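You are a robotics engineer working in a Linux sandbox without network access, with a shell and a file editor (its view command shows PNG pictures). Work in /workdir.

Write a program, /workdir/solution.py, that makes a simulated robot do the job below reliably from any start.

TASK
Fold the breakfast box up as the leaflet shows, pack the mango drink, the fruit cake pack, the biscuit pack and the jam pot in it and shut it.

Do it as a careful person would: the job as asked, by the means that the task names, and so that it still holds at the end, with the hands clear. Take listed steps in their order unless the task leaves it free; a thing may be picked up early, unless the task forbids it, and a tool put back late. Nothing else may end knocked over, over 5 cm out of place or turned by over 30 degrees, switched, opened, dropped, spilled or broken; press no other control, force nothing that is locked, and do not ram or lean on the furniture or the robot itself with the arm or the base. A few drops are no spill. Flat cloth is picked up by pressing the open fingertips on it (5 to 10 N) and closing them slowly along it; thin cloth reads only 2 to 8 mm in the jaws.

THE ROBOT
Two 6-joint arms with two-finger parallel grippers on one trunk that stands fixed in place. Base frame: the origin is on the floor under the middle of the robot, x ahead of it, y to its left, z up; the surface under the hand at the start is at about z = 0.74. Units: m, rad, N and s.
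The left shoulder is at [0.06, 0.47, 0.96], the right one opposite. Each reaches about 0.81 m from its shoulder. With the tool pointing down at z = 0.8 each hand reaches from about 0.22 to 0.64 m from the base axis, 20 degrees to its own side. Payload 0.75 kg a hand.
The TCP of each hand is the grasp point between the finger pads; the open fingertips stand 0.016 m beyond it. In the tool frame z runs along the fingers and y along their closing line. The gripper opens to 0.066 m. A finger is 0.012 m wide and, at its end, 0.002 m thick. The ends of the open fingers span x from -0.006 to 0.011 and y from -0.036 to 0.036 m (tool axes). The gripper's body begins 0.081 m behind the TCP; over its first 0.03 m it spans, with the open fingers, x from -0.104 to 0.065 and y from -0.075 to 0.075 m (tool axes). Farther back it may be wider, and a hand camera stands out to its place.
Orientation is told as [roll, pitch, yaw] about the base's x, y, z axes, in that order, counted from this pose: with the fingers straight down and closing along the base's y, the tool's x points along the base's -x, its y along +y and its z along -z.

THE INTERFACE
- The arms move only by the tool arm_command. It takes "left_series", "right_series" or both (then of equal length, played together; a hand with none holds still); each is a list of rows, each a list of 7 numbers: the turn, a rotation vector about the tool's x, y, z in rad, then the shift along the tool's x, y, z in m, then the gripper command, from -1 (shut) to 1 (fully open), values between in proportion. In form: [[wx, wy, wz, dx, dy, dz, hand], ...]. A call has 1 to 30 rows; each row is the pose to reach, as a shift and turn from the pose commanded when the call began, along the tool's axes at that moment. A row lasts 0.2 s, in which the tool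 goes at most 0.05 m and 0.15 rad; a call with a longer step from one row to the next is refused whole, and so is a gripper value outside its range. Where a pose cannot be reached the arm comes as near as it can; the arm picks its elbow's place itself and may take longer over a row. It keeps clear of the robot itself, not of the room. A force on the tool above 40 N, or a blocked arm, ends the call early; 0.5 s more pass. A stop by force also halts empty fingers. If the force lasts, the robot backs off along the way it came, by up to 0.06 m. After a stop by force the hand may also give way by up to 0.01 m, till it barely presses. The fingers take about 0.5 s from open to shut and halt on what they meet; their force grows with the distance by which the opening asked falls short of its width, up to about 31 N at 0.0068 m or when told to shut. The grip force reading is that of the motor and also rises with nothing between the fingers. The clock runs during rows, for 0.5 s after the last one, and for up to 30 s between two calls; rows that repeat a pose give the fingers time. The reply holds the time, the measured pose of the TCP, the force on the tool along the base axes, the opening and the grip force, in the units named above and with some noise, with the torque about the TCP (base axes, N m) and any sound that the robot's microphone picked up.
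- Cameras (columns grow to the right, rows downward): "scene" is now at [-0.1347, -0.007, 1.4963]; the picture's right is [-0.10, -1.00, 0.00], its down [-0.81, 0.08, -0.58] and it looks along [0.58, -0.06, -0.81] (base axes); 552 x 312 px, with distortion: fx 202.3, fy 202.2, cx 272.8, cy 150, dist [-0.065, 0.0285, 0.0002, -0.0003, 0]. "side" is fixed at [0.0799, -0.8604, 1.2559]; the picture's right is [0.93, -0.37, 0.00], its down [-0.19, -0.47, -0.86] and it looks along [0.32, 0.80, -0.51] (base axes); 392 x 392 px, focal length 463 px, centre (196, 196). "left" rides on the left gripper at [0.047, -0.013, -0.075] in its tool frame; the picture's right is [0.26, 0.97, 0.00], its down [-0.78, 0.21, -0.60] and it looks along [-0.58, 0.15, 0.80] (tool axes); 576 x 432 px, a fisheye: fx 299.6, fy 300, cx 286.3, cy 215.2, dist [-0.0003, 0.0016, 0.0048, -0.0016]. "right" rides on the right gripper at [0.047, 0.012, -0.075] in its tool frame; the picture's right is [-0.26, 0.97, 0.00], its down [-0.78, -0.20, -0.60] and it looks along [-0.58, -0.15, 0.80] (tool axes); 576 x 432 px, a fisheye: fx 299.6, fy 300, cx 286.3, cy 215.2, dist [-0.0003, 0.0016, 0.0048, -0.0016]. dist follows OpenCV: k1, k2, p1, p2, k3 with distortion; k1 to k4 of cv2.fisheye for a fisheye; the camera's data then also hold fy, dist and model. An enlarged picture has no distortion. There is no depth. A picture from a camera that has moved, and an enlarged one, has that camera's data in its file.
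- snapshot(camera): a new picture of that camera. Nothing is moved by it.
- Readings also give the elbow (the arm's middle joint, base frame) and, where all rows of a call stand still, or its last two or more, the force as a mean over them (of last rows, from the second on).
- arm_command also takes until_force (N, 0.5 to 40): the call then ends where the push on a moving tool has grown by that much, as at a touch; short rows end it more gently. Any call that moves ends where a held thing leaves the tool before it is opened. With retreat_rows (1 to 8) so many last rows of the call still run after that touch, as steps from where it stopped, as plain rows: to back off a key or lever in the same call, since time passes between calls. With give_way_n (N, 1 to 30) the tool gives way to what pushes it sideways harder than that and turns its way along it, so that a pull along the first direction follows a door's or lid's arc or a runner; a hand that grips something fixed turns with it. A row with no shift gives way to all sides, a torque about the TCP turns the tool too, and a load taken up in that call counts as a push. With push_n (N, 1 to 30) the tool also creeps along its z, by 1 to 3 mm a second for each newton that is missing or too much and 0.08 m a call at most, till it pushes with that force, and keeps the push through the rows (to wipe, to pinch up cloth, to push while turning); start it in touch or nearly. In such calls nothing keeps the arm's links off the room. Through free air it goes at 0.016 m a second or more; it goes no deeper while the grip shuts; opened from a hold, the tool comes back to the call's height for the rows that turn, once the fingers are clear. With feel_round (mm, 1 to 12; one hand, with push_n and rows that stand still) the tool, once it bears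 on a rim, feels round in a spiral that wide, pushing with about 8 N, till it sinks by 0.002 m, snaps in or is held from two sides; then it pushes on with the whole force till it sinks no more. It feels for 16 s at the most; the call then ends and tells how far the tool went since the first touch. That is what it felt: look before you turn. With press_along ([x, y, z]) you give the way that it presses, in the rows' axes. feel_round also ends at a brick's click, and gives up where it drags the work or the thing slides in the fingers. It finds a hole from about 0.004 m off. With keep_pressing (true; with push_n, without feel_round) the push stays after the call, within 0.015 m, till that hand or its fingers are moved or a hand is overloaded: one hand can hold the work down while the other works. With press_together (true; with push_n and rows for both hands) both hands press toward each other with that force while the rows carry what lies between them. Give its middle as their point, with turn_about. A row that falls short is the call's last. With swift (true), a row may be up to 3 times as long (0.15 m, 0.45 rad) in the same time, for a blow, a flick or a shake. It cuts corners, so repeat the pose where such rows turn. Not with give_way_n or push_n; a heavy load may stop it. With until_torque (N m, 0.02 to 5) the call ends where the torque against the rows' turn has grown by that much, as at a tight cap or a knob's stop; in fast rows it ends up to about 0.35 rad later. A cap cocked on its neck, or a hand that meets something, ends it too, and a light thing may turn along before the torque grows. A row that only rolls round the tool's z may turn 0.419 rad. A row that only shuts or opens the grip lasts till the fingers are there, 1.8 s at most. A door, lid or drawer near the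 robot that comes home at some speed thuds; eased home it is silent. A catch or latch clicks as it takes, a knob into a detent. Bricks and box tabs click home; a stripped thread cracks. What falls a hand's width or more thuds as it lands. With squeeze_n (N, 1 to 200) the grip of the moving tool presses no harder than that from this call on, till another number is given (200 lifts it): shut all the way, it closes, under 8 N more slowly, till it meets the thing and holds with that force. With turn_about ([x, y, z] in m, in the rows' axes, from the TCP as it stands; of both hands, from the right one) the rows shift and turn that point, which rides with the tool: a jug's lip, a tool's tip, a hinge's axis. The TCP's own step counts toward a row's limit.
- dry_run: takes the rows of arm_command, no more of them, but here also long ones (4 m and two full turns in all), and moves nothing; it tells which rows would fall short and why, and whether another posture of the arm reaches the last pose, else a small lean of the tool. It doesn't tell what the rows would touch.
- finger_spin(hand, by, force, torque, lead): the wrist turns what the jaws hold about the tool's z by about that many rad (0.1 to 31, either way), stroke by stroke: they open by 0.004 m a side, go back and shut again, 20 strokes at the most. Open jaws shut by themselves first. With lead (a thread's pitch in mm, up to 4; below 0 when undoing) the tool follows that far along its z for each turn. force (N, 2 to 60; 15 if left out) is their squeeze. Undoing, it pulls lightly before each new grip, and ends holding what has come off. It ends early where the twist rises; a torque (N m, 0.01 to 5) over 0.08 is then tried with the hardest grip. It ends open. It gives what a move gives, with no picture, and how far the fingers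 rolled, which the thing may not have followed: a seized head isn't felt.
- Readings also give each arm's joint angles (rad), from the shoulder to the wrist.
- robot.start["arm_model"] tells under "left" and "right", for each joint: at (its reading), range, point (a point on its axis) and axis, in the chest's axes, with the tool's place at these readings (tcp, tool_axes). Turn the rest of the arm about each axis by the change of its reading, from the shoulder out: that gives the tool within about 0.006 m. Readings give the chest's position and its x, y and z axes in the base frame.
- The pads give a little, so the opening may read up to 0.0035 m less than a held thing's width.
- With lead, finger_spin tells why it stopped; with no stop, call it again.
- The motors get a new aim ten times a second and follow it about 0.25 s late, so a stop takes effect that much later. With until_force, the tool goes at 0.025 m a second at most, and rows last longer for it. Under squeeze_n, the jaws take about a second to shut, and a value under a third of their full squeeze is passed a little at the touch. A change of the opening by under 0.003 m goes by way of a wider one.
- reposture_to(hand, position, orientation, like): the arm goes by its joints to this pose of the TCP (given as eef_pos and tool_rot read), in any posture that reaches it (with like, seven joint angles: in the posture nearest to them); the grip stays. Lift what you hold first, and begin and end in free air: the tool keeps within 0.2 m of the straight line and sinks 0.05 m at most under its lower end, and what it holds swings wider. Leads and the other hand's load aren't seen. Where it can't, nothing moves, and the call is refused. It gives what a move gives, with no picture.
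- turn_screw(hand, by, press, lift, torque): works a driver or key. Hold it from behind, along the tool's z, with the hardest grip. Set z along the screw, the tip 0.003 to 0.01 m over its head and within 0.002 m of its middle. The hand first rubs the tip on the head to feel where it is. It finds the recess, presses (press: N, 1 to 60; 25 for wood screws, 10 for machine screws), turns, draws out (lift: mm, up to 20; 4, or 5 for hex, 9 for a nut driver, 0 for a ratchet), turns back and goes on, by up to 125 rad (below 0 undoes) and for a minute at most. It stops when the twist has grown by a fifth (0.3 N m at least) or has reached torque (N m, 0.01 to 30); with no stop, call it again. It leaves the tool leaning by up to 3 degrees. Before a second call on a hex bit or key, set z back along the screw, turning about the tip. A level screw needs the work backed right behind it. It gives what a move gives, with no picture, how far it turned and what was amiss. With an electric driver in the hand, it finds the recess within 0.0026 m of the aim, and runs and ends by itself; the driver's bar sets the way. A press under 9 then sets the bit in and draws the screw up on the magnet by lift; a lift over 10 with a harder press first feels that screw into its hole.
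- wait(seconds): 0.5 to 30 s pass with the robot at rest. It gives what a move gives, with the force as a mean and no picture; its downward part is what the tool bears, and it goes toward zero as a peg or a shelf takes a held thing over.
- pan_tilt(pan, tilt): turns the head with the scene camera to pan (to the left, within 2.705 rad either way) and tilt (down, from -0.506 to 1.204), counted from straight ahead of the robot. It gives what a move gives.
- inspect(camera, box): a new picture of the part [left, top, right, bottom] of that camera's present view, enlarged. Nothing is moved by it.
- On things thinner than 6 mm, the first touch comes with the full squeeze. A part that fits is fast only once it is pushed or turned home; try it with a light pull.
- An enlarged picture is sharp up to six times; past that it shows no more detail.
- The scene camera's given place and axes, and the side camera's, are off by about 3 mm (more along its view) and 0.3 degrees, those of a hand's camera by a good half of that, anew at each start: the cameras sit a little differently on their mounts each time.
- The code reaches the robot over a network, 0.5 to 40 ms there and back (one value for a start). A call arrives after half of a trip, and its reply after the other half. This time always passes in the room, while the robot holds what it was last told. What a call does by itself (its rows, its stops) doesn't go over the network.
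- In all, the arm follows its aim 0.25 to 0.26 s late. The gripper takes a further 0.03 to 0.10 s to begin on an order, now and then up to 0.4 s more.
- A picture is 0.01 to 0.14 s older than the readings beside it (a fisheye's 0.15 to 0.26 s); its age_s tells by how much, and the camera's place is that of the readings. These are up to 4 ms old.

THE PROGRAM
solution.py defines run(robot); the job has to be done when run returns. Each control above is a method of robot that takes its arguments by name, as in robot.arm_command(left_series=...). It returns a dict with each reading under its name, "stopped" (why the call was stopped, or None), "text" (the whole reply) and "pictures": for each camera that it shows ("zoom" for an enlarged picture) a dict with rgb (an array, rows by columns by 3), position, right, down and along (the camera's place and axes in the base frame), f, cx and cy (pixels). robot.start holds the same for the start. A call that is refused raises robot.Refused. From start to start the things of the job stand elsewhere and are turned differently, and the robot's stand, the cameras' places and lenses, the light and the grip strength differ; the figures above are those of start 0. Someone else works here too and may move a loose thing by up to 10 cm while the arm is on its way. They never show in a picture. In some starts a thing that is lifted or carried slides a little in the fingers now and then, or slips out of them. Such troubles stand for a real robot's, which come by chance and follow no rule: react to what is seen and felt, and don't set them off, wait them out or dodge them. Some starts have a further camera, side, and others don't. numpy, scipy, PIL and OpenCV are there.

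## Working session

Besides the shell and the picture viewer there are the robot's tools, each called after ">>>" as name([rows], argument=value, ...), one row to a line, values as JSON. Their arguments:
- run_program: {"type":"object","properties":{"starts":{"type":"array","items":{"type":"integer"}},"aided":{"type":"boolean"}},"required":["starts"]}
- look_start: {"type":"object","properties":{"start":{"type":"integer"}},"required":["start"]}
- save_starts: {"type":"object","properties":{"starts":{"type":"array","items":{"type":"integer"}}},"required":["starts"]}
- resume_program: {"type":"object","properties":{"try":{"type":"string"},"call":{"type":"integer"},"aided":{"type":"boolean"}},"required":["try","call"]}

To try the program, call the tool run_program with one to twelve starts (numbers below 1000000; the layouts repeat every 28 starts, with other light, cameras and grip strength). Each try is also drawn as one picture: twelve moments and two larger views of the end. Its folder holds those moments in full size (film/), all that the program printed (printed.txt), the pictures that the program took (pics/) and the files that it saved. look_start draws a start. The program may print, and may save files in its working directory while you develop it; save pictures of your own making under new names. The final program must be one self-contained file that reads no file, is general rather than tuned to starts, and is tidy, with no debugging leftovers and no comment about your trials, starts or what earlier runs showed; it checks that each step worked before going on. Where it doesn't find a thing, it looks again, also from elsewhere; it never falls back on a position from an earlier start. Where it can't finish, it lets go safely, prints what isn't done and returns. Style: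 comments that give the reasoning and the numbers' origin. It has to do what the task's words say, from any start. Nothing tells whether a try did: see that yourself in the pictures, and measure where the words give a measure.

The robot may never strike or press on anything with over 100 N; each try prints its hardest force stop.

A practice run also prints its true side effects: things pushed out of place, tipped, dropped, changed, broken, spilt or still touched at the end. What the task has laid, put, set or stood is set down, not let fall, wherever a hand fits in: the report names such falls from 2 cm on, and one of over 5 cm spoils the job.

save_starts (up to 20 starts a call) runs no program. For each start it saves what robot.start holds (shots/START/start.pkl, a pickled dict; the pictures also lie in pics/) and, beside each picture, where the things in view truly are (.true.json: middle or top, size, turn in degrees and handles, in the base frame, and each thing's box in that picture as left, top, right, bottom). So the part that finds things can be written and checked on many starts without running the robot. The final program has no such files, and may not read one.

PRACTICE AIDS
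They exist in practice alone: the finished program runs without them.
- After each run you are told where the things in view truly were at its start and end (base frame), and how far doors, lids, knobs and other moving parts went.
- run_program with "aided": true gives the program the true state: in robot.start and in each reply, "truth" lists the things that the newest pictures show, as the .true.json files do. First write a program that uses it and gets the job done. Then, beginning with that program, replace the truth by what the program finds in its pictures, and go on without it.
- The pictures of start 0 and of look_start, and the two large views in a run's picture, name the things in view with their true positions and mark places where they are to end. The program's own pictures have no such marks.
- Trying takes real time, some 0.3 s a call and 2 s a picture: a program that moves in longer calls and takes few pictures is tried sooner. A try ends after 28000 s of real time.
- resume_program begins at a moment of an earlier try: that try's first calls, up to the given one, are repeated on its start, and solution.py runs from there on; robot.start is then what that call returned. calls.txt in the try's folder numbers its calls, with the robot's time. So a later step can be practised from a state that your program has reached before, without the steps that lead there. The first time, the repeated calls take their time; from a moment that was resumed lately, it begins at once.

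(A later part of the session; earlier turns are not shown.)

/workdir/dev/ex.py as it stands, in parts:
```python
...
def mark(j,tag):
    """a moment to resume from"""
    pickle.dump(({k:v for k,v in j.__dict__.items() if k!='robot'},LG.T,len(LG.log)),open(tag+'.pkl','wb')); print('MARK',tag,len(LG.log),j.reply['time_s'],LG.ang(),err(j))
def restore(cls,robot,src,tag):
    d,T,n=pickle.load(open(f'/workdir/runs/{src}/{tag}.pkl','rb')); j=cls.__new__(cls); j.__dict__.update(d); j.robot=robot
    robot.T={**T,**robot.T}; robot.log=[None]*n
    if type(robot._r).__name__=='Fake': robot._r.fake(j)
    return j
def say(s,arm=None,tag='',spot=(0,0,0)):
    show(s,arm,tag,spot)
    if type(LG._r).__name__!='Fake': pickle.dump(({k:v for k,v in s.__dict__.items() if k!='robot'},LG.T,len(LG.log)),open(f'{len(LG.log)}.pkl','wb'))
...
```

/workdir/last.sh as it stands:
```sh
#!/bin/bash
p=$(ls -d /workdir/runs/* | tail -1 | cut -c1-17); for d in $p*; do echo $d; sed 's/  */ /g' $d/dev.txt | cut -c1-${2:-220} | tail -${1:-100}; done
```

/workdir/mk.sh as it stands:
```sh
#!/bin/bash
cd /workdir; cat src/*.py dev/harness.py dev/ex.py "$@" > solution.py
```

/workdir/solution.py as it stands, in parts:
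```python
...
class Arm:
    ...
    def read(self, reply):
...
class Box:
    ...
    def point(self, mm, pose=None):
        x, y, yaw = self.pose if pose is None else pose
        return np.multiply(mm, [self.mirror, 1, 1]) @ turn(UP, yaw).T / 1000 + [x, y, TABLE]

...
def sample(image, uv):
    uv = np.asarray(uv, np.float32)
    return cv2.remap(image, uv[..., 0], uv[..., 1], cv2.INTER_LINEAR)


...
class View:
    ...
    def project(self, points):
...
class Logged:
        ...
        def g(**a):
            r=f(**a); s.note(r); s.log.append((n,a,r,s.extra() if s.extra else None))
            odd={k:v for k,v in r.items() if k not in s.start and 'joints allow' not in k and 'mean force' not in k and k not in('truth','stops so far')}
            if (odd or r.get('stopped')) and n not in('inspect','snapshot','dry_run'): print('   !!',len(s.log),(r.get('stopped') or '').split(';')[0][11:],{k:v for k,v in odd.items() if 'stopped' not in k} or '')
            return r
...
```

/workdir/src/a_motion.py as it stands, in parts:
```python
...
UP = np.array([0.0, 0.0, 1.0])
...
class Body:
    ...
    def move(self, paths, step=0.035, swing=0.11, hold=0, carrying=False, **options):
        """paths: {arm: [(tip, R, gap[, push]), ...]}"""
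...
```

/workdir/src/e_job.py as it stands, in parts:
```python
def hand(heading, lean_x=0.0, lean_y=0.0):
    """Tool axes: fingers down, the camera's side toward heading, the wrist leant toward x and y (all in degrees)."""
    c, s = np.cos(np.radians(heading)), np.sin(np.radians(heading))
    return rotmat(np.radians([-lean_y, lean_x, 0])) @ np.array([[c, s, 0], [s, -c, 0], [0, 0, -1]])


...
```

```bash
cd /workdir && cat dev/fake.py dev/dry.py dev/clear.py dev/sheet.py dev/d1.py
```

```text
"""fake.py start [run call]: runs solution.py against a robot that simply goes where it is told (reach / step checks only)."""
import sys,os,pickle,json,glob,numpy as np
sys.path[:0]=['/workdir','/workdir/dev']
import solution as S
from scipy.spatial.transform import Rotation as Rot
n=int(sys.argv[1])
from clear import check,report
class Fake:
    class Refused(Exception): pass
    def __init__(s):
        st=pickle.load(open(f'/workdir/shots/{n%28}/start.pkl','rb')); s.pics=st['pictures']
        T={}
        for f in glob.glob(f'/workdir/shots/{n%28}/pics/*.true.json'):
            t=json.load(open(f))
            for x in (t if isinstance(t,list) else t['things']): T[x['name']]=x
        st['truth']=list(T.values()); s.cmd={a:S.Arm(a,st).cmd for a in('left','right')}
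        if len(sys.argv)>3:
            _,log=pickle.load(open(f'/workdir/runs/{sys.argv[2]}/log.pkl','rb')); e=log[int(sys.argv[3])-1]; st=dict(e[2]); s.cmd={a:x['cmd'] for a,x in zip(('left','right'),e[3])}
        s.start=st; s.r=dict(st); s.r['pictures']={}; s.n=0
    def fake(s,j):
        s.cmd={a.name:a.cmd for a in j.arms}; s.r=dict(j.reply)
    def put(s,a,p,R):
        s.cmd[a]=(p,R); s.r[a+'_eef_pos']=list(p); s.r[a+'_tool_rot']=list(Rot.from_matrix(R@S.DOWN).as_euler('xyz'))
    def arm_command(s,**k):
        P={a:[(*s.cmd[a],s.r[a+'_finger_gap'])] for a in s.cmd}
        for a in('left','right'):
            rows=k.get(a+'_series')
            if rows is None: continue
            assert len(rows)<=30; last=np.zeros(7); p,R=s.cmd[a]
            for r in map(np.array,rows):
                if np.linalg.norm(r[3:6]-last[3:6])>.05 or np.linalg.norm(S.rotvec(S.rotmat(last[:3]).T@S.rotmat(r[:3])))>.15: raise s.Refused(f'step {last} {r}')
                last=r
            P[a]=[(p+R@r[3:6],R@S.rotmat(r[:3]),(r[6]+1)*.033) for r in map(np.array,rows)]
            s.put(a,p+R@r[3:6],R@S.rotmat(r[:3])); s.r[a+'_finger_gap']=(r[6]+1)*.033; T=len(rows)*.2+.5
        check(P)
        s.r['time_s']=round(s.r['time_s']+T,1); return dict(s.r)
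    def reposture_to(s,hand,position,orientation,like=None):
        s.put(hand,np.array(position),Rot.from_euler('xyz',orientation).as_matrix()@S.DOWN); return dict(s.r)
    def snapshot(s,camera): return dict(pictures={camera:s.pics[camera]})
    def inspect(s,camera,box): return dict(pictures={'zoom':s.pics[camera]})
    def wait(s,**k): return dict(s.r)
    pan_tilt=wait
sb=S.search_box
def search(box,*a):
    L=sys._getframe(1).f_locals
    if 'goal' in L: box.pose[:]=L['goal']; return .9
    return sb(box,*a) if sys._getframe(1).f_code.co_name=='find_blank' else .9
S.search_box=search
S.STIFF=S.STIFF*1e9; S.Arm.lead=lambda s,q:0*q
S.fit=lambda *a:(999,.1)
f=Fake(); d=f'/tmp/fake_start{n}'; os.makedirs(d,exist_ok=True); os.chdir(d); S.run(f)
t=open('dev.txt').read().splitlines()
bad=[l for l in t if 'cannot' in l or 'Error' in l or 'Refused' in l or l.startswith('  File')]
print(n,'sim time',f.r['time_s'],'lines',len(t),*[b[-200:] for b in bad],sep=' | ')
report(float(os.environ.get('CL',12)))
"""pose design: j = job with box at a given place; rec(fn) -> poses; gap(posesA,posesB); env(poses)"""
import sys,pickle,numpy as np,itertools
sys.path[:0]=['/workdir','/workdir/dev']
import solution as S, clear
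from solution import *
class R0: start=pickle.load(open('/workdir/shots/0/start.pkl','rb'))
Top=[c for c in vars(S).values() if isinstance(c,type) and issubclass(c,S.Bench)][-1]
class Dry(Top):
    def move(s,paths,step=0,hold=0,**o):
        for a,path in paths.items():
            for w in path: s.rec[a].append(w[:3]); a.aim=w[:2]; a.gap=w[2]
    def travel(s,g,height=0): s.move(g)
    def park(s,*a): pass
    def call(s,*a,**k): pass
    def locate(s,*a,**k): return 999,.1
    def say(s,*a): pass
j=Dry(R0); F,K=j.fore,j.rear
def place(x,y=.07,t=0): j.box.pose[:]=x,y,np.pi+np.radians(t)
def rec(fn,*a,**k): j.rec={F:[],K:[]}; fn(*a,**k); return j.rec
def cloud(a,w):
    tip,R,g=w[:3]; p=tip-R@TIP; N,B=clear.boxes(a.name,g); return N,B,p,R,(B[:,None,:,0]+clear.U*(B[:,None,:,1]-B[:,None,:,0]))@R.T+p
def dist(A,Bc):
    N,B,p,R,_=A; q=((Bc[4]-p)@R)[:,:,None]; e=np.maximum(B[:,:,0]-q,q-B[:,:,1]); return (np.linalg.norm(np.maximum(e,0),axis=-1)+np.minimum(e.max(-1),0)).min()*1000
def apart(a,WA,b,WB):
    CA=[cloud(a,w) for w in WA]; CB=[cloud(b,w) for w in WB]
    return round(min(min(dist(x,y),dist(y,x)) for x in CA for y in CB))
def margin(a,W): return round(min(a.margin(*w[:2]) for w in W),2)
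def env(a,W):
    P=np.array([cloud(a,w)[4] for w in W])
    return dict(m=margin(a,W),plate=round(np.maximum(P[...,0]-.185,P[...,2]-.833).min()*1000-12),leaf=round(np.maximum(.61+.15*(P[...,2]-.74)-P[...,0],P[...,2]-1.0).min()*1000),table=round(P[:,:4,:,2].min()*1000-740))
def card(a,W,names=None,parts=slice(None)):
    """least distance of the hand from the rims of these panels as the model has them"""
    pts=np.concatenate([j.box.point(j.box.folded(n,np.c_[RIMS[n][0],np.full(len(RIMS[n][0]),1.5)])) for n in names])
    out=[]
    for w in W: N,B,p,R,_=cloud(a,w); out.append(dist((N,B[parts],p,R,0),(0,0,0,0,pts[None])))
    return round(min(out)-1.5)
def qs(a,W): Q=np.array([a.joints_for(*w[:2]) for w in W]); return np.round(Q.min(0),2),np.round(Q.max(0),2)
"""clearances (mm) of the hands in a dry run, by calling line"""
import sys,numpy as np,itertools,solution as S
def boxes(a,gap):
    c=-13 if a=='left' else 13; g=gap*500
    B={'rail':(-35,35,-75,75,-111,-81),'bracket':(-104,-30,-25,25,-125,-75),'cam':(29,65,c-20,c+20,-95,-60),'wrist':(-30,30,-40,40,-220,-111)}
    for k,(z0,z1,w,t) in enumerate(((0,16,6,4),(-25,0,11,11),(-50,-25,16,19),(-81,-50,20,28))):
        B[f'f{k}+']=(2-w,2+w,g,g+t,z0,z1); B[f'f{k}-']=(2-w,2+w,-g-t,-g,z0,z1)
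    return list(B),np.array(list(B.values()),float).reshape(-1,3,2)/1000
U=np.array([u for u in itertools.product(np.linspace(0,1,5),repeat=3) if sum(x in(0,1) for x in u)>=2])
worst={}; arms={}
def note(kind,d,what):
    f=sys._getframe(); L=[]
    while f:
        if f.f_code.co_filename.endswith('solution.py') and f.f_code.co_name not in('g','call','move','run'): L.append(f"{f.f_code.co_name}:{f.f_lineno}" if f.f_code.co_name!='experiment' else '')
        f=f.f_back
    k=('<'.join(L[:3]),kind)
    if d<worst.get(k,(1e9,))[0]: worst[k]=(d,what)
def check(P):
    for i in range(max(map(len,P.values()))):
        H={}
        for a,L in P.items():
            p,R,g=L[min(i,len(L)-1)]; N,B=boxes(a,g); pts=(B[:,None,:,0]+U*(B[:,None,:,1]-B[:,None,:,0]))@R.T+p; H[a]=N,B,p,R,pts
            if len(L)>1:
                A=arms.setdefault(a,S.Arm(a,{a+'_eef_pos':p,a+'_tool_rot':[0,0,0],a+'_contact_force':0,a+'_finger_gap':0})); q=A.ik(p,R); m=np.minimum(q-S.Q_LOW,S.Q_HIGH-q); note('reach',m.min()*250,f'q{m.argmin()+1}={q[m.argmin()]:.2f}')
                d=np.maximum(pts[...,0]-.185,pts[...,2]-.833).min(1); note('plate',d.min()*1000-12,a[0]+N[d.argmin()])
                d=np.maximum(.61+.15*(pts[...,2]-.74)-pts[...,0],pts[...,2]-1.0).min(1); note('leaflet',d.min()*1000,a[0]+N[d.argmin()])
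                d=pts[:4,:,2].min(1)-.74; note('table',d.min()*1000,a[0]+N[d.argmin()])
        for a,b in (('left','right'),('right','left')):
            N,B,p,R,_=H[a]; q=((H[b][4]-p)@R)[:,:,None]; e=np.maximum(B[:,:,0]-q,q-B[:,:,1]); d=(np.linalg.norm(np.maximum(e,0),axis=-1)+np.minimum(e.max(-1),0)).min(1)
            j,k=np.unravel_index(d.argmin(),d.shape); note('hands',d.min()*1000,f'{b[0]}{H[b][0][j]}/{a[0]}{N[k]}')
def report(lim):
    for (w,kind),(d,what) in worst.items():
        if d<lim: print('   ',w,kind,round(d),what)
import sys,glob,cv2,numpy as np,os
# sheet.py run pattern cols width [first last]
d=sorted(glob.glob('/workdir/runs/'+sys.argv[1]+'*'))[-1]; fs=sorted(f for p in sys.argv[2].split(',') for f in glob.glob(d+'/pics/*'+p+'*.png')); cols=int(sys.argv[3]); w=int(sys.argv[4])
if len(sys.argv)>5: fs=[f for f in fs if int(sys.argv[5])<=int(os.path.basename(f)[:3])<=int(sys.argv[6])]
ims=[cv2.imread(f) for f in fs]; h=min(int(w*i.shape[0]/i.shape[1]) for i in ims); h=max(h,int(np.median([w*i.shape[0]/i.shape[1] for i in ims])*.9)) if h<np.median([w*i.shape[0]/i.shape[1] for i in ims])-2 else h
S=np.zeros((h*-(-len(fs)//cols),w*cols,3),np.uint8)
for k,(f,i) in enumerate(zip(fs,ims)):
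    s=min(w/i.shape[1],h/i.shape[0]); i=cv2.resize(i,None,fx=s,fy=s,interpolation=cv2.INTER_AREA)[:h,:w].copy(); cv2.putText(i,os.path.basename(f)[:3],(3,15),0,.5,(0,0,255),1)
    S[k//cols*h:k//cols*h+i.shape[0],k%cols*w:k%cols*w+i.shape[1]]=i
cv2.imwrite('/workdir/pics/g.png',S)
from dry import *
for side,x,Yb in (('far',.385,.09),('near',.44,.04)):
    place(x,Yb); j.box.angles[side+' side']=76
    for a,H in ((F,j.pressing(K,-15,40)),(K,j.pressing(F,-15,-60,heading=60,lean=10))):
        out=[]; w=j.way(a); b=j.other(a)
        for h in (0,30,60,90,120,-90):
          for lx in (-10,0,10):
            for ly in (0,10,20):
                W=rec(j.fold_ear,a,side,hand(h*w,lx,ly*w))[a]; e=env(a,W)
                if e['m']>.05: out.append((apart(a,W[2:14:3]+[W[12]],b,[H]),h,lx,ly,float(e['m'])))
        print(side,w,margin(b,[H]),*sorted(out)[::-1][:3],'|',*[o for o in out if o[1]==30 and o[2]==0])
```

```bash
cd /workdir && ls runs/029_start7/pics | head -80 | tr '\n' ' '; ls runs/040_start7 runs/040_start7/pics; cat runs/040_start7/printed.txt | head -20; ls start0 start0/pics
```

```text
000_left.json 000_left.png 000_right.json 000_right.png 000_scene.json 000_scene.png 000_side.json 000_side.png 005_scene.json 005_scene.png 006_zoom.json 006_zoom.png 008_left.json 008_left.png 009_right.json 009_right.png 012_left.json 012_left.png 013_right.json 013_right.png 015_left.json 015_left.png 016_right.json 016_right.png 019_left.json 019_left.png 020_right.json 020_right.png 022_left.json 022_left.png 023_right.json 023_right.png 024_zoom.json 024_zoom.png 031_scene.json 031_scene.png 032_zoom.json 032_zoom.png 036_scene.json 036_scene.png 037_zoom.json 037_zoom.png 042_zoom.json 042_zoom.png 043_left.json 043_left.png 053_zoom.json 053_zoom.png 063_zoom.json 063_zoom.png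 064_left.json 064_left.png 076_zoom.json 076_zoom.png 077_right.json 077_right.png 092_scene.json 092_scene.png 093_zoom.json 093_zoom.png 097_scene.json 097_scene.png 098_zoom.json 098_zoom.png 103_zoom.json 103_zoom.png 104_left.json 104_left.png 113_zoom.json 113_zoom.png 121_zoom.json 121_zoom.png 122_left.json 122_left.png 132_zoom.json 132_zoom.png 133_right.json 133_right.png 144_zoom.json 144_zoom.png runs/040_start7:
151.pkl
155.pkl
156.pkl
157.pkl
158.pkl
calls.txt
dev.txt
film
film.png
home.pkl
log.pkl
pics
printed.txt
solution.py

runs/040_start7/pics:
185_zoom.json
185_zoom.png
188_zoom.json
188_zoom.png
190_left.json
190_left.png
start0:
pics

start0/pics:
000_left.json
000_left.png
000_right.json
000_right.png
000_scene.json
000_scene.png
000_side.json
000_side.png
```

View /workdir/runs/029_start7/pics/024_zoom.png

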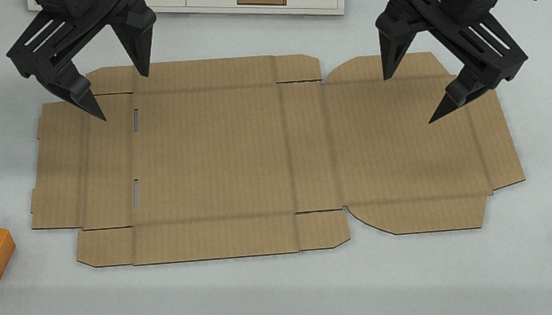

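```bash
cd /workdir && cat > dev/rect.py <<'E'
import sys,pickle,types,numpy as np,cv2
sys.path[:0]=['/workdir']
import solution as S
sys.modules['sol']=S
run='029_start7'
d,T,n=pickle.load(open(f'runs/{run}/cal.pkl','rb'))
first,log=pickle.load(open(f'runs/{run}/log.pkl','rb'))
box=d['box']; out=[]
for k,(nm,a,r,_) in enumerate(log[:n]):
    if 'left_eef_pos' in r:
        for arm in d['arms']: arm.read(r)
    if nm=='snapshot' and a['camera']=='left':
        v=S.View(r['pictures']['left'],d['mounts']['left'],d['left'])
        y,x=np.meshgrid(np.arange(-110,-70,.2),np.arange(-100,100,.25))
        uv=v.project(box.point(np.stack([x,y,0*x+3],-1)))
        im=S.sample(np.asarray(v.picture['rgb']),uv)[...,::-1].copy()
        for yy in (-100,-90,-85,-80): im[::8,int((yy+110)*5)]=(0,0,255)
        out.append(im)
cv2.imwrite('pics/g.png',np.hstack(out))
E
python3 dev/rect.py
```

```text
(no output)
```

View /workdir/pics/g.png

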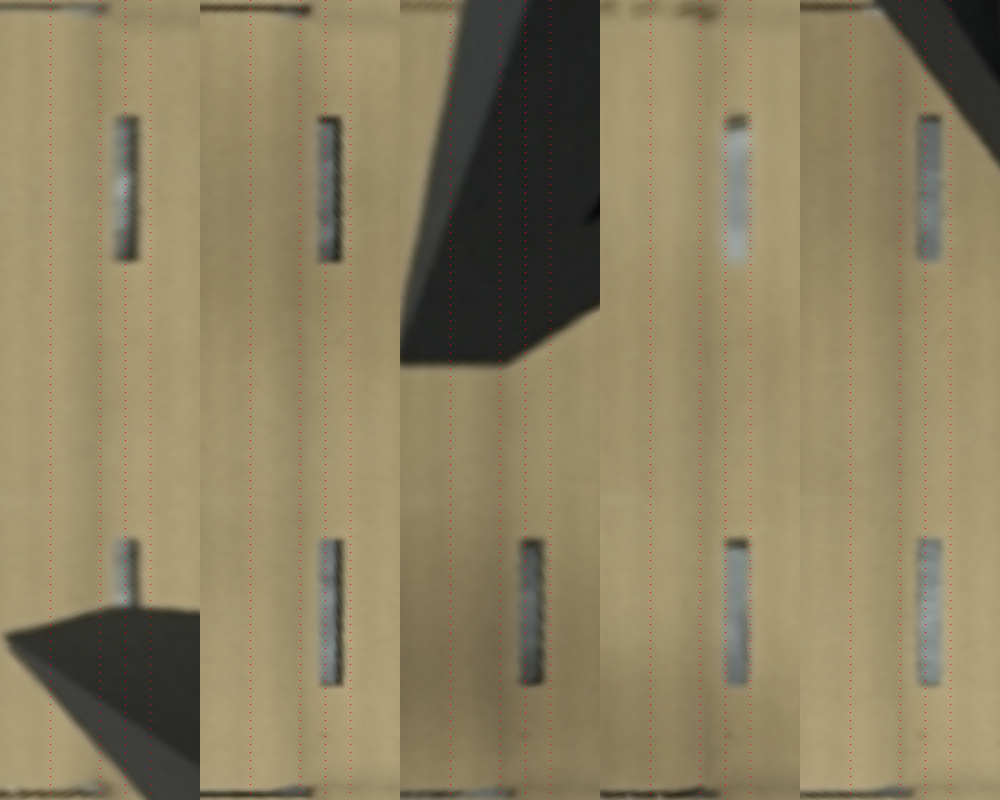

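```bash
cd /workdir && cat runs/039_start7/dev.txt | cut -c1-200; cat runs/040_start7/dev.txt | cut -c1-200; python3 - <<'E'
import pickle
first,log=pickle.load(open('runs/040_start7/log.pkl','rb'))
L=[l for l in log if l]
r=L[-1][2]
for t in r['truth']:
    if any(k in t['name'] for k in('front wall','top','inner','front ear','right side')) or t['name']=='breakfast box': print(t)
print(r['text'][:1500])
E
```

```text
braced 120 229.4 r [-80.1  40.8  13.8] F [-11.  -8.  13.] 41.8 sideR=77.9 sideL=90.0 earFR=86.7? earFL=82.4 err[12.8 12.3  0. ]
hooked 128 239.0 l [  -1.1 -195.3    4.5] F [-7. -3. -3.] 66.0 front=2.7 top=1.2 sideR=77.9 sideL=89.8 earFR=86.5 earFL=82.3 err[5.1 3.6 0.4]
arc 129 242.5 l [  -1.2 -179.3   51.9] F [-2. -2. -3.] 66.0 front=20.3 top=11.6 inner=10.4 sideR=77.9 sideL=89.8 earFR=86.5 earFL=82.4 err[5.1 3.8 0.4]
up 130 245.5 l [  -0.5 -119.2   85.4] F [ 6. -7.  2.] 66.0 front=64.7 top=7.6 inner=6.5 sideR=77.9 sideL=89.4 earFR=86.5 earFL=87.9 err[5.5 4.2 0.1]
clamped 134 250.5 l [   0.4 -106.3   51.6] F [-7.  3.  1.] 2.4 front=69.4 top=4.7 inner=1.4 sideR=77.8 sideL=89.7 earFR=86.9 earFL=88.3 err[5.5 4.4 0.1]
bent 136 256.5 l [   1.  -136.2   17.3] F [ 6. -4.  4.] 2.4 front=14.6 top=89.4 inner=6.7 sideR=77.8 sideL=89.7 earFR=86.8 earFL=83.7 err[ 6.1  4.4 -0.1]
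back 137 259.6 l [  -0.7 -101.3   50.9] F [ 6. -7.  3.] 20.1 front=63.6 top=40.6 inner=-1.3 sideR=77.8 sideL=89.6 earFR=86.8 earFL=87.9 err[6.3 4.4 0.1]
MARK bent 138 261.9 front=35.9 top=42.4 sideR=77.8 sideL=89.6 earFR=86.8 earFL=85.5 err[6.3 4.4 0.1]
backed 141 267.9 l [ -0.4 -90.6  44.7] F [  7. -11.   4.] 42.5 front=90.5 top=51.8 inner=1.8 sideR=77.9 sideL=89.7 earFR=101.3 earFL=90.7 err[5.2 1.6 0.1]
(95, 6) 142 269.6 l [ -0.4 -69.6  39.7] F [  5. -11.   7.] 50.0 front=90.6 top=83.4 inner=7.8 sideR=88.6 sideL=89.6 earFR=109.1 earFL=92.3 err[5.2 1.6 0.1]
(72, 0) 143 271.2 l [  0.2 -69.9  52. ] F [-7. -1. -5.] 50.7 front=90.5 top=67.3 inner=4.5 sideR=83.9 sideL=89.6 earFR=101.2 earFL=92.0 err[ 5.6  2.2 -0.2]
117 144 273.6 l [  5.1 -47.8  36.5] F [-3. -1.  6.] 45.6 front=90.6 top=96.7 inner=18.2 sideR=91.0 sideL=90.4 earFR=92.7 earFL=92.7 err[ 5.4  3.4 -0.5]
134 145 275.8 l [  5.2 -52.7  24.8] F [ 5. -7.  6.] 36.7 front=90.5 top=98.5 inner=35.7 sideR=91.0 sideL=90.4 earFR=91.7 earFL=91.4 err[ 5.6  4.  -0.8]
rolled 146 278.1 l [  0.9 -62.5  15.5] F [ 11. -18.   0.] 25.8 front=90.5 top=97.2 inner=59.8 sideR=90.9 sideL=90.4 earFR=91.3 earFL=91.0 err[ 2.6  6.4 -0.7]
pinched 147 280.1 l [  0.8 -80.1  20.1] F [-2.  4. -3.] 15.0 front=90.5 top=71.5 inner=99.5 sideR=88.2 sideL=90.2 earFR=91.3 earFL=90.8 err[ 2.4  6.  -0.4]
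pinched 148 282.1 l [  0.6 -83.2  19.7] F [-5.  8. -2.] 8.5 front=89.9 top=70.7 inner=109.4 sideR=88.3 sideL=90.2 earFR=89.6 earFL=89.6 err[ 2.6  5.6 -0.4]
MARK roll 150 283.5 front=89.8 top=69.6 inner=108.8 sideR=88.3 sideL=90.2 earFR=89.6 earFL=89.6 err[ 2.6  5.6 -0.3]
free 151 286.0 l [ -1.1 -88.1  92.4] F [-0.  0. -4.] 30.6 front=89.8 top=69.6 inner=108.7 sideR=88.3 sideL=90.1 earBR=91.1 earBL=92.3 earFR=89.6 earFL=89.6 err[12.4  7.8 -1.3]
0 155 292.5 l [  0.  -87.7  55.6] F [-3.  0.  8.] 39.4 front=89.8 top=69.8 inner=108.6 sideR=88.3 sideL=90.0 earBR=91.1? earBL=92.3? earFR=89.6 earFL=89.6 err[3.8 1.8 0.2]
12 156 294.2 l [ -0.  -87.6  55.6] F [-5.  4. 20.] 39.4 front=89.8 top=70.0 inner=108.2 sideR=88.3 sideL=89.5 earBR=91.1? earBL=92.3? earFR=89.6 earFL=89.6 err[3.8 1.8 0.2]
20 157 295.8 l [  0.  -87.8  55.6] F [-7.  6. 28.] 39.1 front=89.7 top=70.2 inner=107.9 sideR=88.3 sideL=89.3 earBR=91.1? earBL=92.3? earFR=89.6 earFL=89.6 err[3.8 1.8 0.2]
28 158 297.4 l [  0.1 -88.   55.6] F [-5.  4. 32.] 39.1 front=89.7 top=70.4 inner=107.7 sideR=88.3 sideL=89.1 earBR=91.1? earBL=92.3? earFR=89.6 earFL=89.6 err[4.  1.8 0. ]
MARK home 159 298.7 front=89.7 top=70.0 inner=108.0 sideR=88.3 sideL=89.0 earBR=91.1? earBL=92.3? earFR=89.6 earFL=89.6 err[ 8.6 -3.4 -0.2]
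{'name': 'breakfast box', 'centre': [0.418, 0.016, 0.742], 'size': [0.193, 0.183, 0.003], 'yaw': -179.0, 'tilt': 0, 'foot_top_z': [0.74, 0.743]}
{'name': 'breakfast box wall top', 'centre': [0.416, 0.105, 0.794], 'moves': 'turns', 'axis': [1.0, 0.02, 0.0], 'pivot': [0.416, 0.108, 0.792], 'now': 70.0, 'shut_open': [90.0, 0.0]}
{'name': 'breakfast box inner wall', 'centre': [0.416, 0.101, 0.77], 'handles': [[0.416, 0.1, 0.753]], 'moves': 'turns', 'axis': [1.0, 0.02, 0.0], 'pivot': [0.416, 0.102, 0.795], 'now': 108.0, 'shut_open': [90.0, 0.0]}
{'name': 'breakfast box front wall', 'centre': [0.416, 0.108, 0.767], 'moves': 'turns', 'axis': [1.0, 0.02, 0.0], 'pivot': [0.416, 0.108, 0.741], 'now': 89.7, 'shut_open': [90.0, 0.0]}
{'name': 'breakfast box left front ear', 'centre': [0.484, 0.106, 0.768], 'handles': [[0.461, 0.106, 0.758]], 'moves': 'turns', 'axis': [0.02, 0.0, 1.0], 'pivot': [0.513, 0.107, 0.768], 'now': 89.6, 'shut_open': [90.0, 0.0]}
{'name': 'breakfast box right front ear', 'centre': [0.348, 0.104, 0.768], 'handles': [[0.371, 0.104, 0.764]], 'moves': 'turns', 'axis': [0.03, 0.0, -1.0], 'pivot': [0.319, 0.103, 0.768], 'now': 89.6, 'shut_open': [90.0, 0.0]}
{'name': 'breakfast box right side', 'centre': [0.321, 0.015, 0.767], 'moves': 'turns', 'axis': [-0.02, 1.0, 0.0], 'pivot': [0.321, 0.015, 0.742], 'now': 88.3, 'shut_open': [90.0, 0.0]}
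time_s: 298.7
left_eef_pos: [0.42, 0.1003, 0.8475]
left_tool_rot: [-0.01, 0.019, -1.58]
left_contact_force: [-1.1, 1.2, -4.2]
left_torque: [-0.17, -0.1, 0.0]
left_finger_gap: 0.0394
left_finger_force: 0.2
left_joint angles: [0.801, 0.7, 0.0, 1.225, -0.007, 1.237, -0.777]
left_elbow: [0.226, 0.298, 1.151]
right_eef_pos: [0.4272, -0.2484, 0.8584]
right_tool_rot: [-0.01, 0.037, -0.082]
right_contact_force: [5.5, 2.4, -1.7]
right_torque: [0.02, -0.03, -0.04]
right_finger_gap: 0.0
right_finger_force: 20.2
right_joint angles: [0.536, 0.422, 0.0, 1.677, 0.016, 1.079, 0.609]
right_elbow: [0.212, -0.379, 1.209]
left joints allow a turn about the tool's z of: [2.269, -3.84]
chest position: [-0.0001, -0.0002, 0.9601]
chest axes: [[1.0, 0.0, 0.0], [0.0, 1.0, 0.0], [0.0, 0.0, 1.0]]
head pan, tilt: [-0.002, 0.951]
```

View /workdir/runs/040_start7/pics/190_left.png

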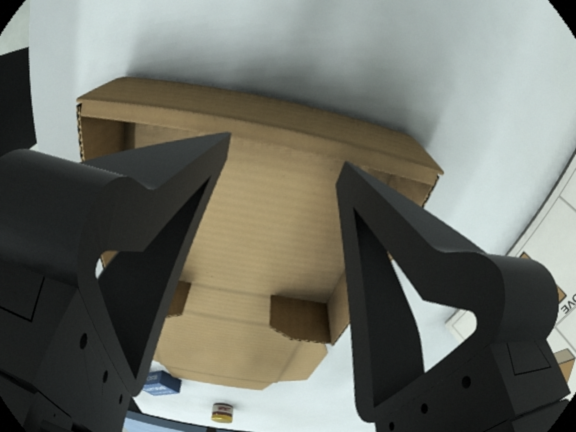

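```bash
cd /workdir && cat > dev/e12.py <<'E'
def experiment(robot):
    j=restore(Folder,robot,'039_start7','roll'); a=j.fore
    LG.only=('front','top','inner','sideR','sideL')
    def at(z,y=-83,f=0,d=0): return j.at((0,y,z),hand(0,0,6),34,(0,-17,0),-f*Y-d*UP)
    j.move({a:[at(90,-68),at(14,-68)]}); j.say(a,'in',(0,-17,0))
    for f in (0,4,8,12,16):
        j.move({a:[at(14,f=f)]},step=.005,hold=2); j.say(a,f,(0,-17,0))
    j.move({a:[at(14,-68),at(90,-68)]}); mark(j,'home')
E
./mk.sh dev/e12.py && CL=14 python3 dev/fake.py 7
```

```text
7 | sim time | 292.6 | lines | 7
```

>>> resume_program(try="039_start7", call=150, aided=true)

```text
start 7: the program ran to its end; ended at 293 s after 7 calls; force stops 0; side effects: hk box is still touched; hk box left side is still touched; picture: runs/041_start7/film.png
truly, at the start (base frame, m): breakfast box middle [0.462, 0.07, 0.741], turned -175.0 degrees; mango drink middle [0.319, 0.318, 0.756], turned 78.0 degrees; breakfast box inside top [0.462, 0.068, 0.743], turned -175.0 degrees; fruit cake pack middle [0.329, 0.442, 0.756], turned -48.0 degrees; biscuit pack middle [0.327, -0.371, 0.753], turned -134.0 degrees; jam pot middle [0.445, -0.479, 0.757], turned 174.0 degrees; breakfast box inner wall middle [0.446, 0.244, 0.741], turned to -0.0 degrees (shut 90.0, open 0.0); breakfast box wall top middle [0.448, 0.215, 0.741], turned to -0.0 degrees (shut 90.0, open 0.0); breakfast box front wall middle [0.451, 0.187, 0.741], turned to -0.0 degrees (shut 90.0, open 0.0); breakfast box right lid wing middle [0.373, -0.172, 0.741], turned to 0.0 degrees (shut 90.0, open 0.0); breakfast box right back ear middle [0.352, -0.058, 0.741], turned to 0.0 degrees (shut 90.0, open 0.0); breakfast box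 right front ear middle [0.329, 0.175, 0.741], turned to -0.0 degrees (shut 90.0, open 0.0); breakfast box left front ear middle [0.572, 0.198, 0.741], turned to -0.0 degrees (shut 90.0, open 0.0); breakfast box lid middle [0.484, -0.158, 0.741], turned to 0.0 degrees (shut 90.0, open 0.0); breakfast box back wall middle [0.473, -0.047, 0.741], turned to -0.0 degrees (shut 90.0, open 0.0); breakfast box right side middle [0.341, 0.058, 0.741], turned to 0.0 degrees (shut 90.0, open 0.0)
truly, at the end (base frame, m): breakfast box middle [0.427, 0.026, 0.741], turned 175.0 degrees; mango drink middle [0.319, 0.318, 0.756], turned 78.0 degrees; breakfast box inside top [0.427, 0.024, 0.743], turned 175.0 degrees; fruit cake pack middle [0.329, 0.442, 0.756], turned -48.0 degrees; biscuit pack middle [0.324, -0.373, 0.753], turned -130.0 degrees; jam pot middle [0.445, -0.479, 0.757], turned 174.0 degrees; breakfast box left side middle [0.524, 0.018, 0.767], turned to 90.1 degrees (shut 90.0, open 0.0); breakfast box left back ear middle [0.488, -0.066, 0.767], turned to 92.3 degrees (shut 90.0, open 0.0); breakfast box wall top middle [0.434, 0.114, 0.794], turned to 69.5 degrees (shut 90.0, open 0.0); breakfast box inner wall middle [0.434, 0.11, 0.77], turned to 108.9 degrees (shut 90.0, open 0.0); breakfast box front wall middle [0.435, 0.117, 0.767], turned to 89.8 degrees (shut 90.0, open 0.0); breakfast box right front ear middle [0.367, 0.119, 0.768], turned to 89.6 degrees (shut 90.0, open 0.0); breakfast box left front ear middle [0.501, 0.109, 0.767], turned to 89.6 degrees (shut 90.0, open 0.0); breakfast box back wall middle [0.418, -0.091, 0.741], turned to 0.1 degrees (shut 90.0, open 0.0); breakfast box right side middle [0.33, 0.034, 0.767], turned to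 88.3 degrees (shut 90.0, open 0.0); breakfast box right back ear middle [0.352, -0.056, 0.768], turned to 91.0 degrees (shut 90.0, open 0.0)
truly, parts that move: breakfast box inner wall turns from 90 (shut) to 0 (open) degrees: -0 at the start, -0 to 108.9 on the way, 108.9 at the end; breakfast box wall top turns from 90 (shut) to 0 (open) degrees: -0 at the start, -0 to 69.6 on the way, 69.5 at the end; breakfast box front wall turns from 90 (shut) to 0 (open) degrees: -0 at the start, -0 to 89.8 on the way, 89.8 at the end; breakfast box right lid wing turns from 90 (shut) to 0 (open) degrees: 0 at the start, 0 to 0 on the way, 0 at the end; breakfast box right back ear turns from 90 (shut) to 0 (open) degrees: 0 at the start, 0 to 91.1 on the way, 91 at the end; breakfast box right front ear turns from 90 (shut) to 0 (open) degrees: -0 at the start, -0 to 89.6 on the way, 89.6 at the end; breakfast box left front ear turns from 90 (shut) to 0 (open) degrees: -0 at the start, -0 to 89.6 on the way, 89.6 at the end; breakfast box lid turns from 90 (shut) to 0 (open) degrees: 0 at the start, 0 to 0 on the way, 0 at the end
```

```bash
cd /workdir && ./last.sh
```

```text
/workdir/runs/041_start7
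in 151 285.1 l [ 0.6 -68.2 14.7] F [-1. 1. 2.] 33.7 front=89.8 top=69.6 inner=108.8 sideR=88.3 sideL=90.2 err[ 2.6 5.6 -0.3]
0 152 286.7 l [ 1.6 -79.1 15.5] F [-9. 12. -5.] 34.3 front=89.8 top=69.6 inner=108.8 sideR=88.3 sideL=90.2 err[3.2 4.6 0.1]
4 153 287.9 l [ 1.7 -81. 15.6] F [-4. 9. -5.] 34.3 front=89.8 top=69.6 inner=108.8 sideR=88.3 sideL=90.2 err[4. 2.6 0.5]
8 154 289.0 l [ 1.5 -83.4 16.1] F [-6. 12. -4.] 34.7 front=89.8 top=69.5 inner=108.8 sideR=88.3 sideL=90.2 err[5. 0.4 1.2]
12 155 290.2 l [ 1.3 -86.9 16.4] F [-6. 14. -2.] 35.0 front=89.8 top=69.5 inner=108.8 sideR=88.3 sideL=90.2 err[ 6. -2.8 2.2]
16 156 291.4 l [ 0.5 -90.6 17.1] F [-4. 11. -2.] 35.0 front=89.8 top=69.5 inner=108.9 sideR=88.3 sideL=90.2 err[ 7.2 -6.8 3.8]
MARK home 157 293.3 front=89.8 top=69.5 inner=108.9 sideR=88.3 sideL=90.1 err[ 7.4 -7. 3.9]
```

```bash
cd /workdir && cat > dev/e12.py <<'E'
def experiment(robot):
    j=restore(Folder,robot,'039_start7','roll'); a=j.fore
    LG.only=('front','top','inner','sideR','sideL')
    def at(z,gap,f=0,d=0): return j.at((0,-85,z),hand(0,0,0),gap,push=f*Y-d*UP)
    j.move({a:[at(90,34),at(22,34)]}); j.say(a,'in')
    for z,g,f,d in ((22,12,0,0),(22,7,3,0),(18,7,3,6),(14,7,3,10),(14,4,3,10),(10,4,3,18),(10,0,3,22),(10,6,0,10),(12,20,0,0)):
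        j.move({a:[at(z,g,f,d)]},step=.005,hold=2); j.say(a,(z,g,f,d))
    j.move({a:[at(90,34)]}); mark(j,'home')
E
./mk.sh dev/e12.py && CL=14 python3 dev/fake.py 7
```

```text
7 | sim time | 296.6 | lines | 11
```

>>> resume_program(try="039_start7", call=150, aided=true)

```text
start 7: the program ran to its end; ended at 298 s after 11 calls; force stops 0; side effects: hk box is still touched; hk box left side is still touched; picture: runs/042_start7/film.png
truly, at the start (base frame, m): breakfast box middle [0.462, 0.07, 0.741], turned -175.0 degrees; mango drink middle [0.319, 0.318, 0.756], turned 78.0 degrees; breakfast box inside top [0.462, 0.068, 0.743], turned -175.0 degrees; fruit cake pack middle [0.329, 0.442, 0.756], turned -48.0 degrees; biscuit pack middle [0.327, -0.371, 0.753], turned -134.0 degrees; jam pot middle [0.445, -0.479, 0.757], turned 174.0 degrees; breakfast box inner wall middle [0.446, 0.244, 0.741], turned to -0.0 degrees (shut 90.0, open 0.0); breakfast box wall top middle [0.448, 0.215, 0.741], turned to -0.0 degrees (shut 90.0, open 0.0); breakfast box front wall middle [0.451, 0.187, 0.741], turned to -0.0 degrees (shut 90.0, open 0.0); breakfast box right lid wing middle [0.373, -0.172, 0.741], turned to 0.0 degrees (shut 90.0, open 0.0); breakfast box right back ear middle [0.352, -0.058, 0.741], turned to 0.0 degrees (shut 90.0, open 0.0); breakfast box right front ear middle [0.329, 0.175, 0.741], turned to -0.0 degrees (shut 90.0, open 0.0); breakfast box left front ear middle [0.572, 0.198, 0.741], turned to -0.0 degrees (shut 90.0, open 0.0); breakfast box lid middle [0.484, -0.158, 0.741], turned to 0.0 degrees (shut 90.0, open 0.0); breakfast box back wall middle [0.473, -0.047, 0.741], turned to -0.0 degrees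 (shut 90.0, open 0.0); breakfast box right side middle [0.341, 0.058, 0.741], turned to 0.0 degrees (shut 90.0, open 0.0)
truly, at the end (base frame, m): breakfast box middle [0.432, 0.014, 0.741], turned 179.0 degrees; mango drink middle [0.319, 0.318, 0.756], turned 78.0 degrees; breakfast box inside top [0.432, 0.012, 0.743], turned 179.0 degrees; fruit cake pack middle [0.329, 0.442, 0.756], turned -48.0 degrees; biscuit pack middle [0.327, -0.371, 0.753], turned -134.0 degrees; jam pot middle [0.445, -0.479, 0.757], turned 174.0 degrees; breakfast box left side middle [0.528, 0.013, 0.767], turned to 90.2 degrees (shut 90.0, open 0.0); breakfast box left back ear middle [0.499, -0.074, 0.767], turned to 92.3 degrees (shut 90.0, open 0.0); breakfast box wall top middle [0.433, 0.103, 0.793], turned to 80.7 degrees (shut 90.0, open 0.0); breakfast box inner wall middle [0.432, 0.099, 0.769], turned to 98.4 degrees (shut 90.0, open 0.0); breakfast box front wall middle [0.433, 0.106, 0.767], turned to 89.5 degrees (shut 90.0, open 0.0); breakfast box right front ear middle [0.365, 0.103, 0.768], turned to 89.6 degrees (shut 90.0, open 0.0); breakfast box left front ear middle [0.5, 0.102, 0.767], turned to 89.6 degrees (shut 90.0, open 0.0); breakfast box back wall middle [0.43, -0.103, 0.741], turned to 0.1 degrees (shut 90.0, open 0.0); breakfast box right side middle [0.335, 0.015, 0.767], turned to 88.8 degrees (shut 90.0, open 0.0); breakfast box right back ear middle [0.362, -0.073, 0.768], turned to 91.1 degrees (shut 90.0, open 0.0)
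truly, parts that move: breakfast box inner wall turns from 90 (shut) to 0 (open) degrees: -0 at the start, -0 to 109 on the way, 98.4 at the end; breakfast box wall top turns from 90 (shut) to 0 (open) degrees: -0 at the start, -0 to 80.9 on the way, 80.7 at the end; breakfast box front wall turns from 90 (shut) to 0 (open) degrees: -0 at the start, -0 to 89.9 on the way, 89.5 at the end; breakfast box right lid wing turns from 90 (shut) to 0 (open) degrees: 0 at the start, 0 to 0 on the way, 0 at the end; breakfast box right back ear turns from 90 (shut) to 0 (open) degrees: 0 at the start, 0 to 91.1 on the way, 91.1 at the end; breakfast box right front ear turns from 90 (shut) to 0 (open) degrees: -0 at the start, -0 to 89.6 on the way, 89.6 at the end; breakfast box left front ear turns from 90 (shut) to 0 (open) degrees: -0 at the start, -0 to 89.6 on the way, 89.6 at the end; breakfast box lid turns from 90 (shut) to 0 (open) degrees: 0 at the start, 0 to 0 on the way, 0 at the end
```

```bash
cd /workdir && ./last.sh
```

```text
/workdir/runs/042_start7
in 151 284.7 l [ 0.4 -84.8 22.9] F [-1. 2. 2.] 33.7 front=89.8 top=69.6 inner=108.8 sideR=88.3 sideL=90.2 err[ 2.6 5.6 -0.3]
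(22, 12, 0, 0) 152 286.1 l [ 0.6 -83.8 21.2] F [-2. 3. 2.] 11.9 front=89.8 top=69.6 inner=108.8 sideR=88.3 sideL=90.2 err[ 3. 5.2 -0.2]
(22, 7, 3, 0) 153 287.2 l [ 0.7 -83.3 21.1] F [ 6. -8. 4.] 9.5 front=89.9 top=69.5 inner=108.9 sideR=88.3 sideL=90.2 err[ 3. 5. -0.2]
(18, 7, 3, 6) 154 288.6 l [ 0.7 -83.2 20.6] F [ 1. -3. 14.] 9.5 front=89.9 top=69.5 inner=108.9 sideR=88.3 sideL=90.2 err[ 3. 5. -0.2]
(14, 7, 3, 10) 155 290.0 l [ 0.4 -83.3 16.3] F [ 1. -2. 15.] 9.9 front=89.9 top=69.5 inner=109.0 sideR=88.3 sideL=90.2 err[ 3. 5.2 -0.2]
(14, 4, 3, 10) 156 291.4 l [ 0.4 -83.6 15.8] F [ 1. -3. 15.] 8.5 front=89.9 top=71.9 inner=108.3 sideR=88.4 sideL=90.2 err[ 3. 5.2 -0.2]
 !! 157 {'heard': 'click, click'}
(10, 4, 3, 18) 157 293.3 l [ 0.6 -83.6 10.9] F [-3. 2. 19.] 8.8 front=89.9 top=79.9 inner=100.5 sideR=88.8 sideL=90.2 err[ 3. 5.2 -0.2]
(10, 0, 3, 22) 158 294.5 l [ 1. -83.7 9.1] F [ 0. -2. 22.] 8.2 front=89.9 top=80.0 inner=100.5 sideR=88.8 sideL=90.2 err[ 3. 5.2 -0.2]
(10, 6, 0, 10) 159 295.9 l [ 2.4 -83.8 5.3] F [ 2. -2. 9.] 8.8 front=89.6 top=80.9 inner=99.6 sideR=88.8 sideL=90.2 err[ 3. 5. -0.2]
(12, 20, 0, 0) 160 297.2 l [ 4.9 -86. 9.3] F [-1. -0. -3.] 19.7 front=89.5 top=80.7 inner=98.4 sideR=88.8 sideL=90.2 err[ 3. 5. -0.2]
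MARK home 161 298.4 front=89.5 top=80.7 inner=98.4 sideR=88.8 sideL=90.2 err[ 3. 4.8 -0.2]
```

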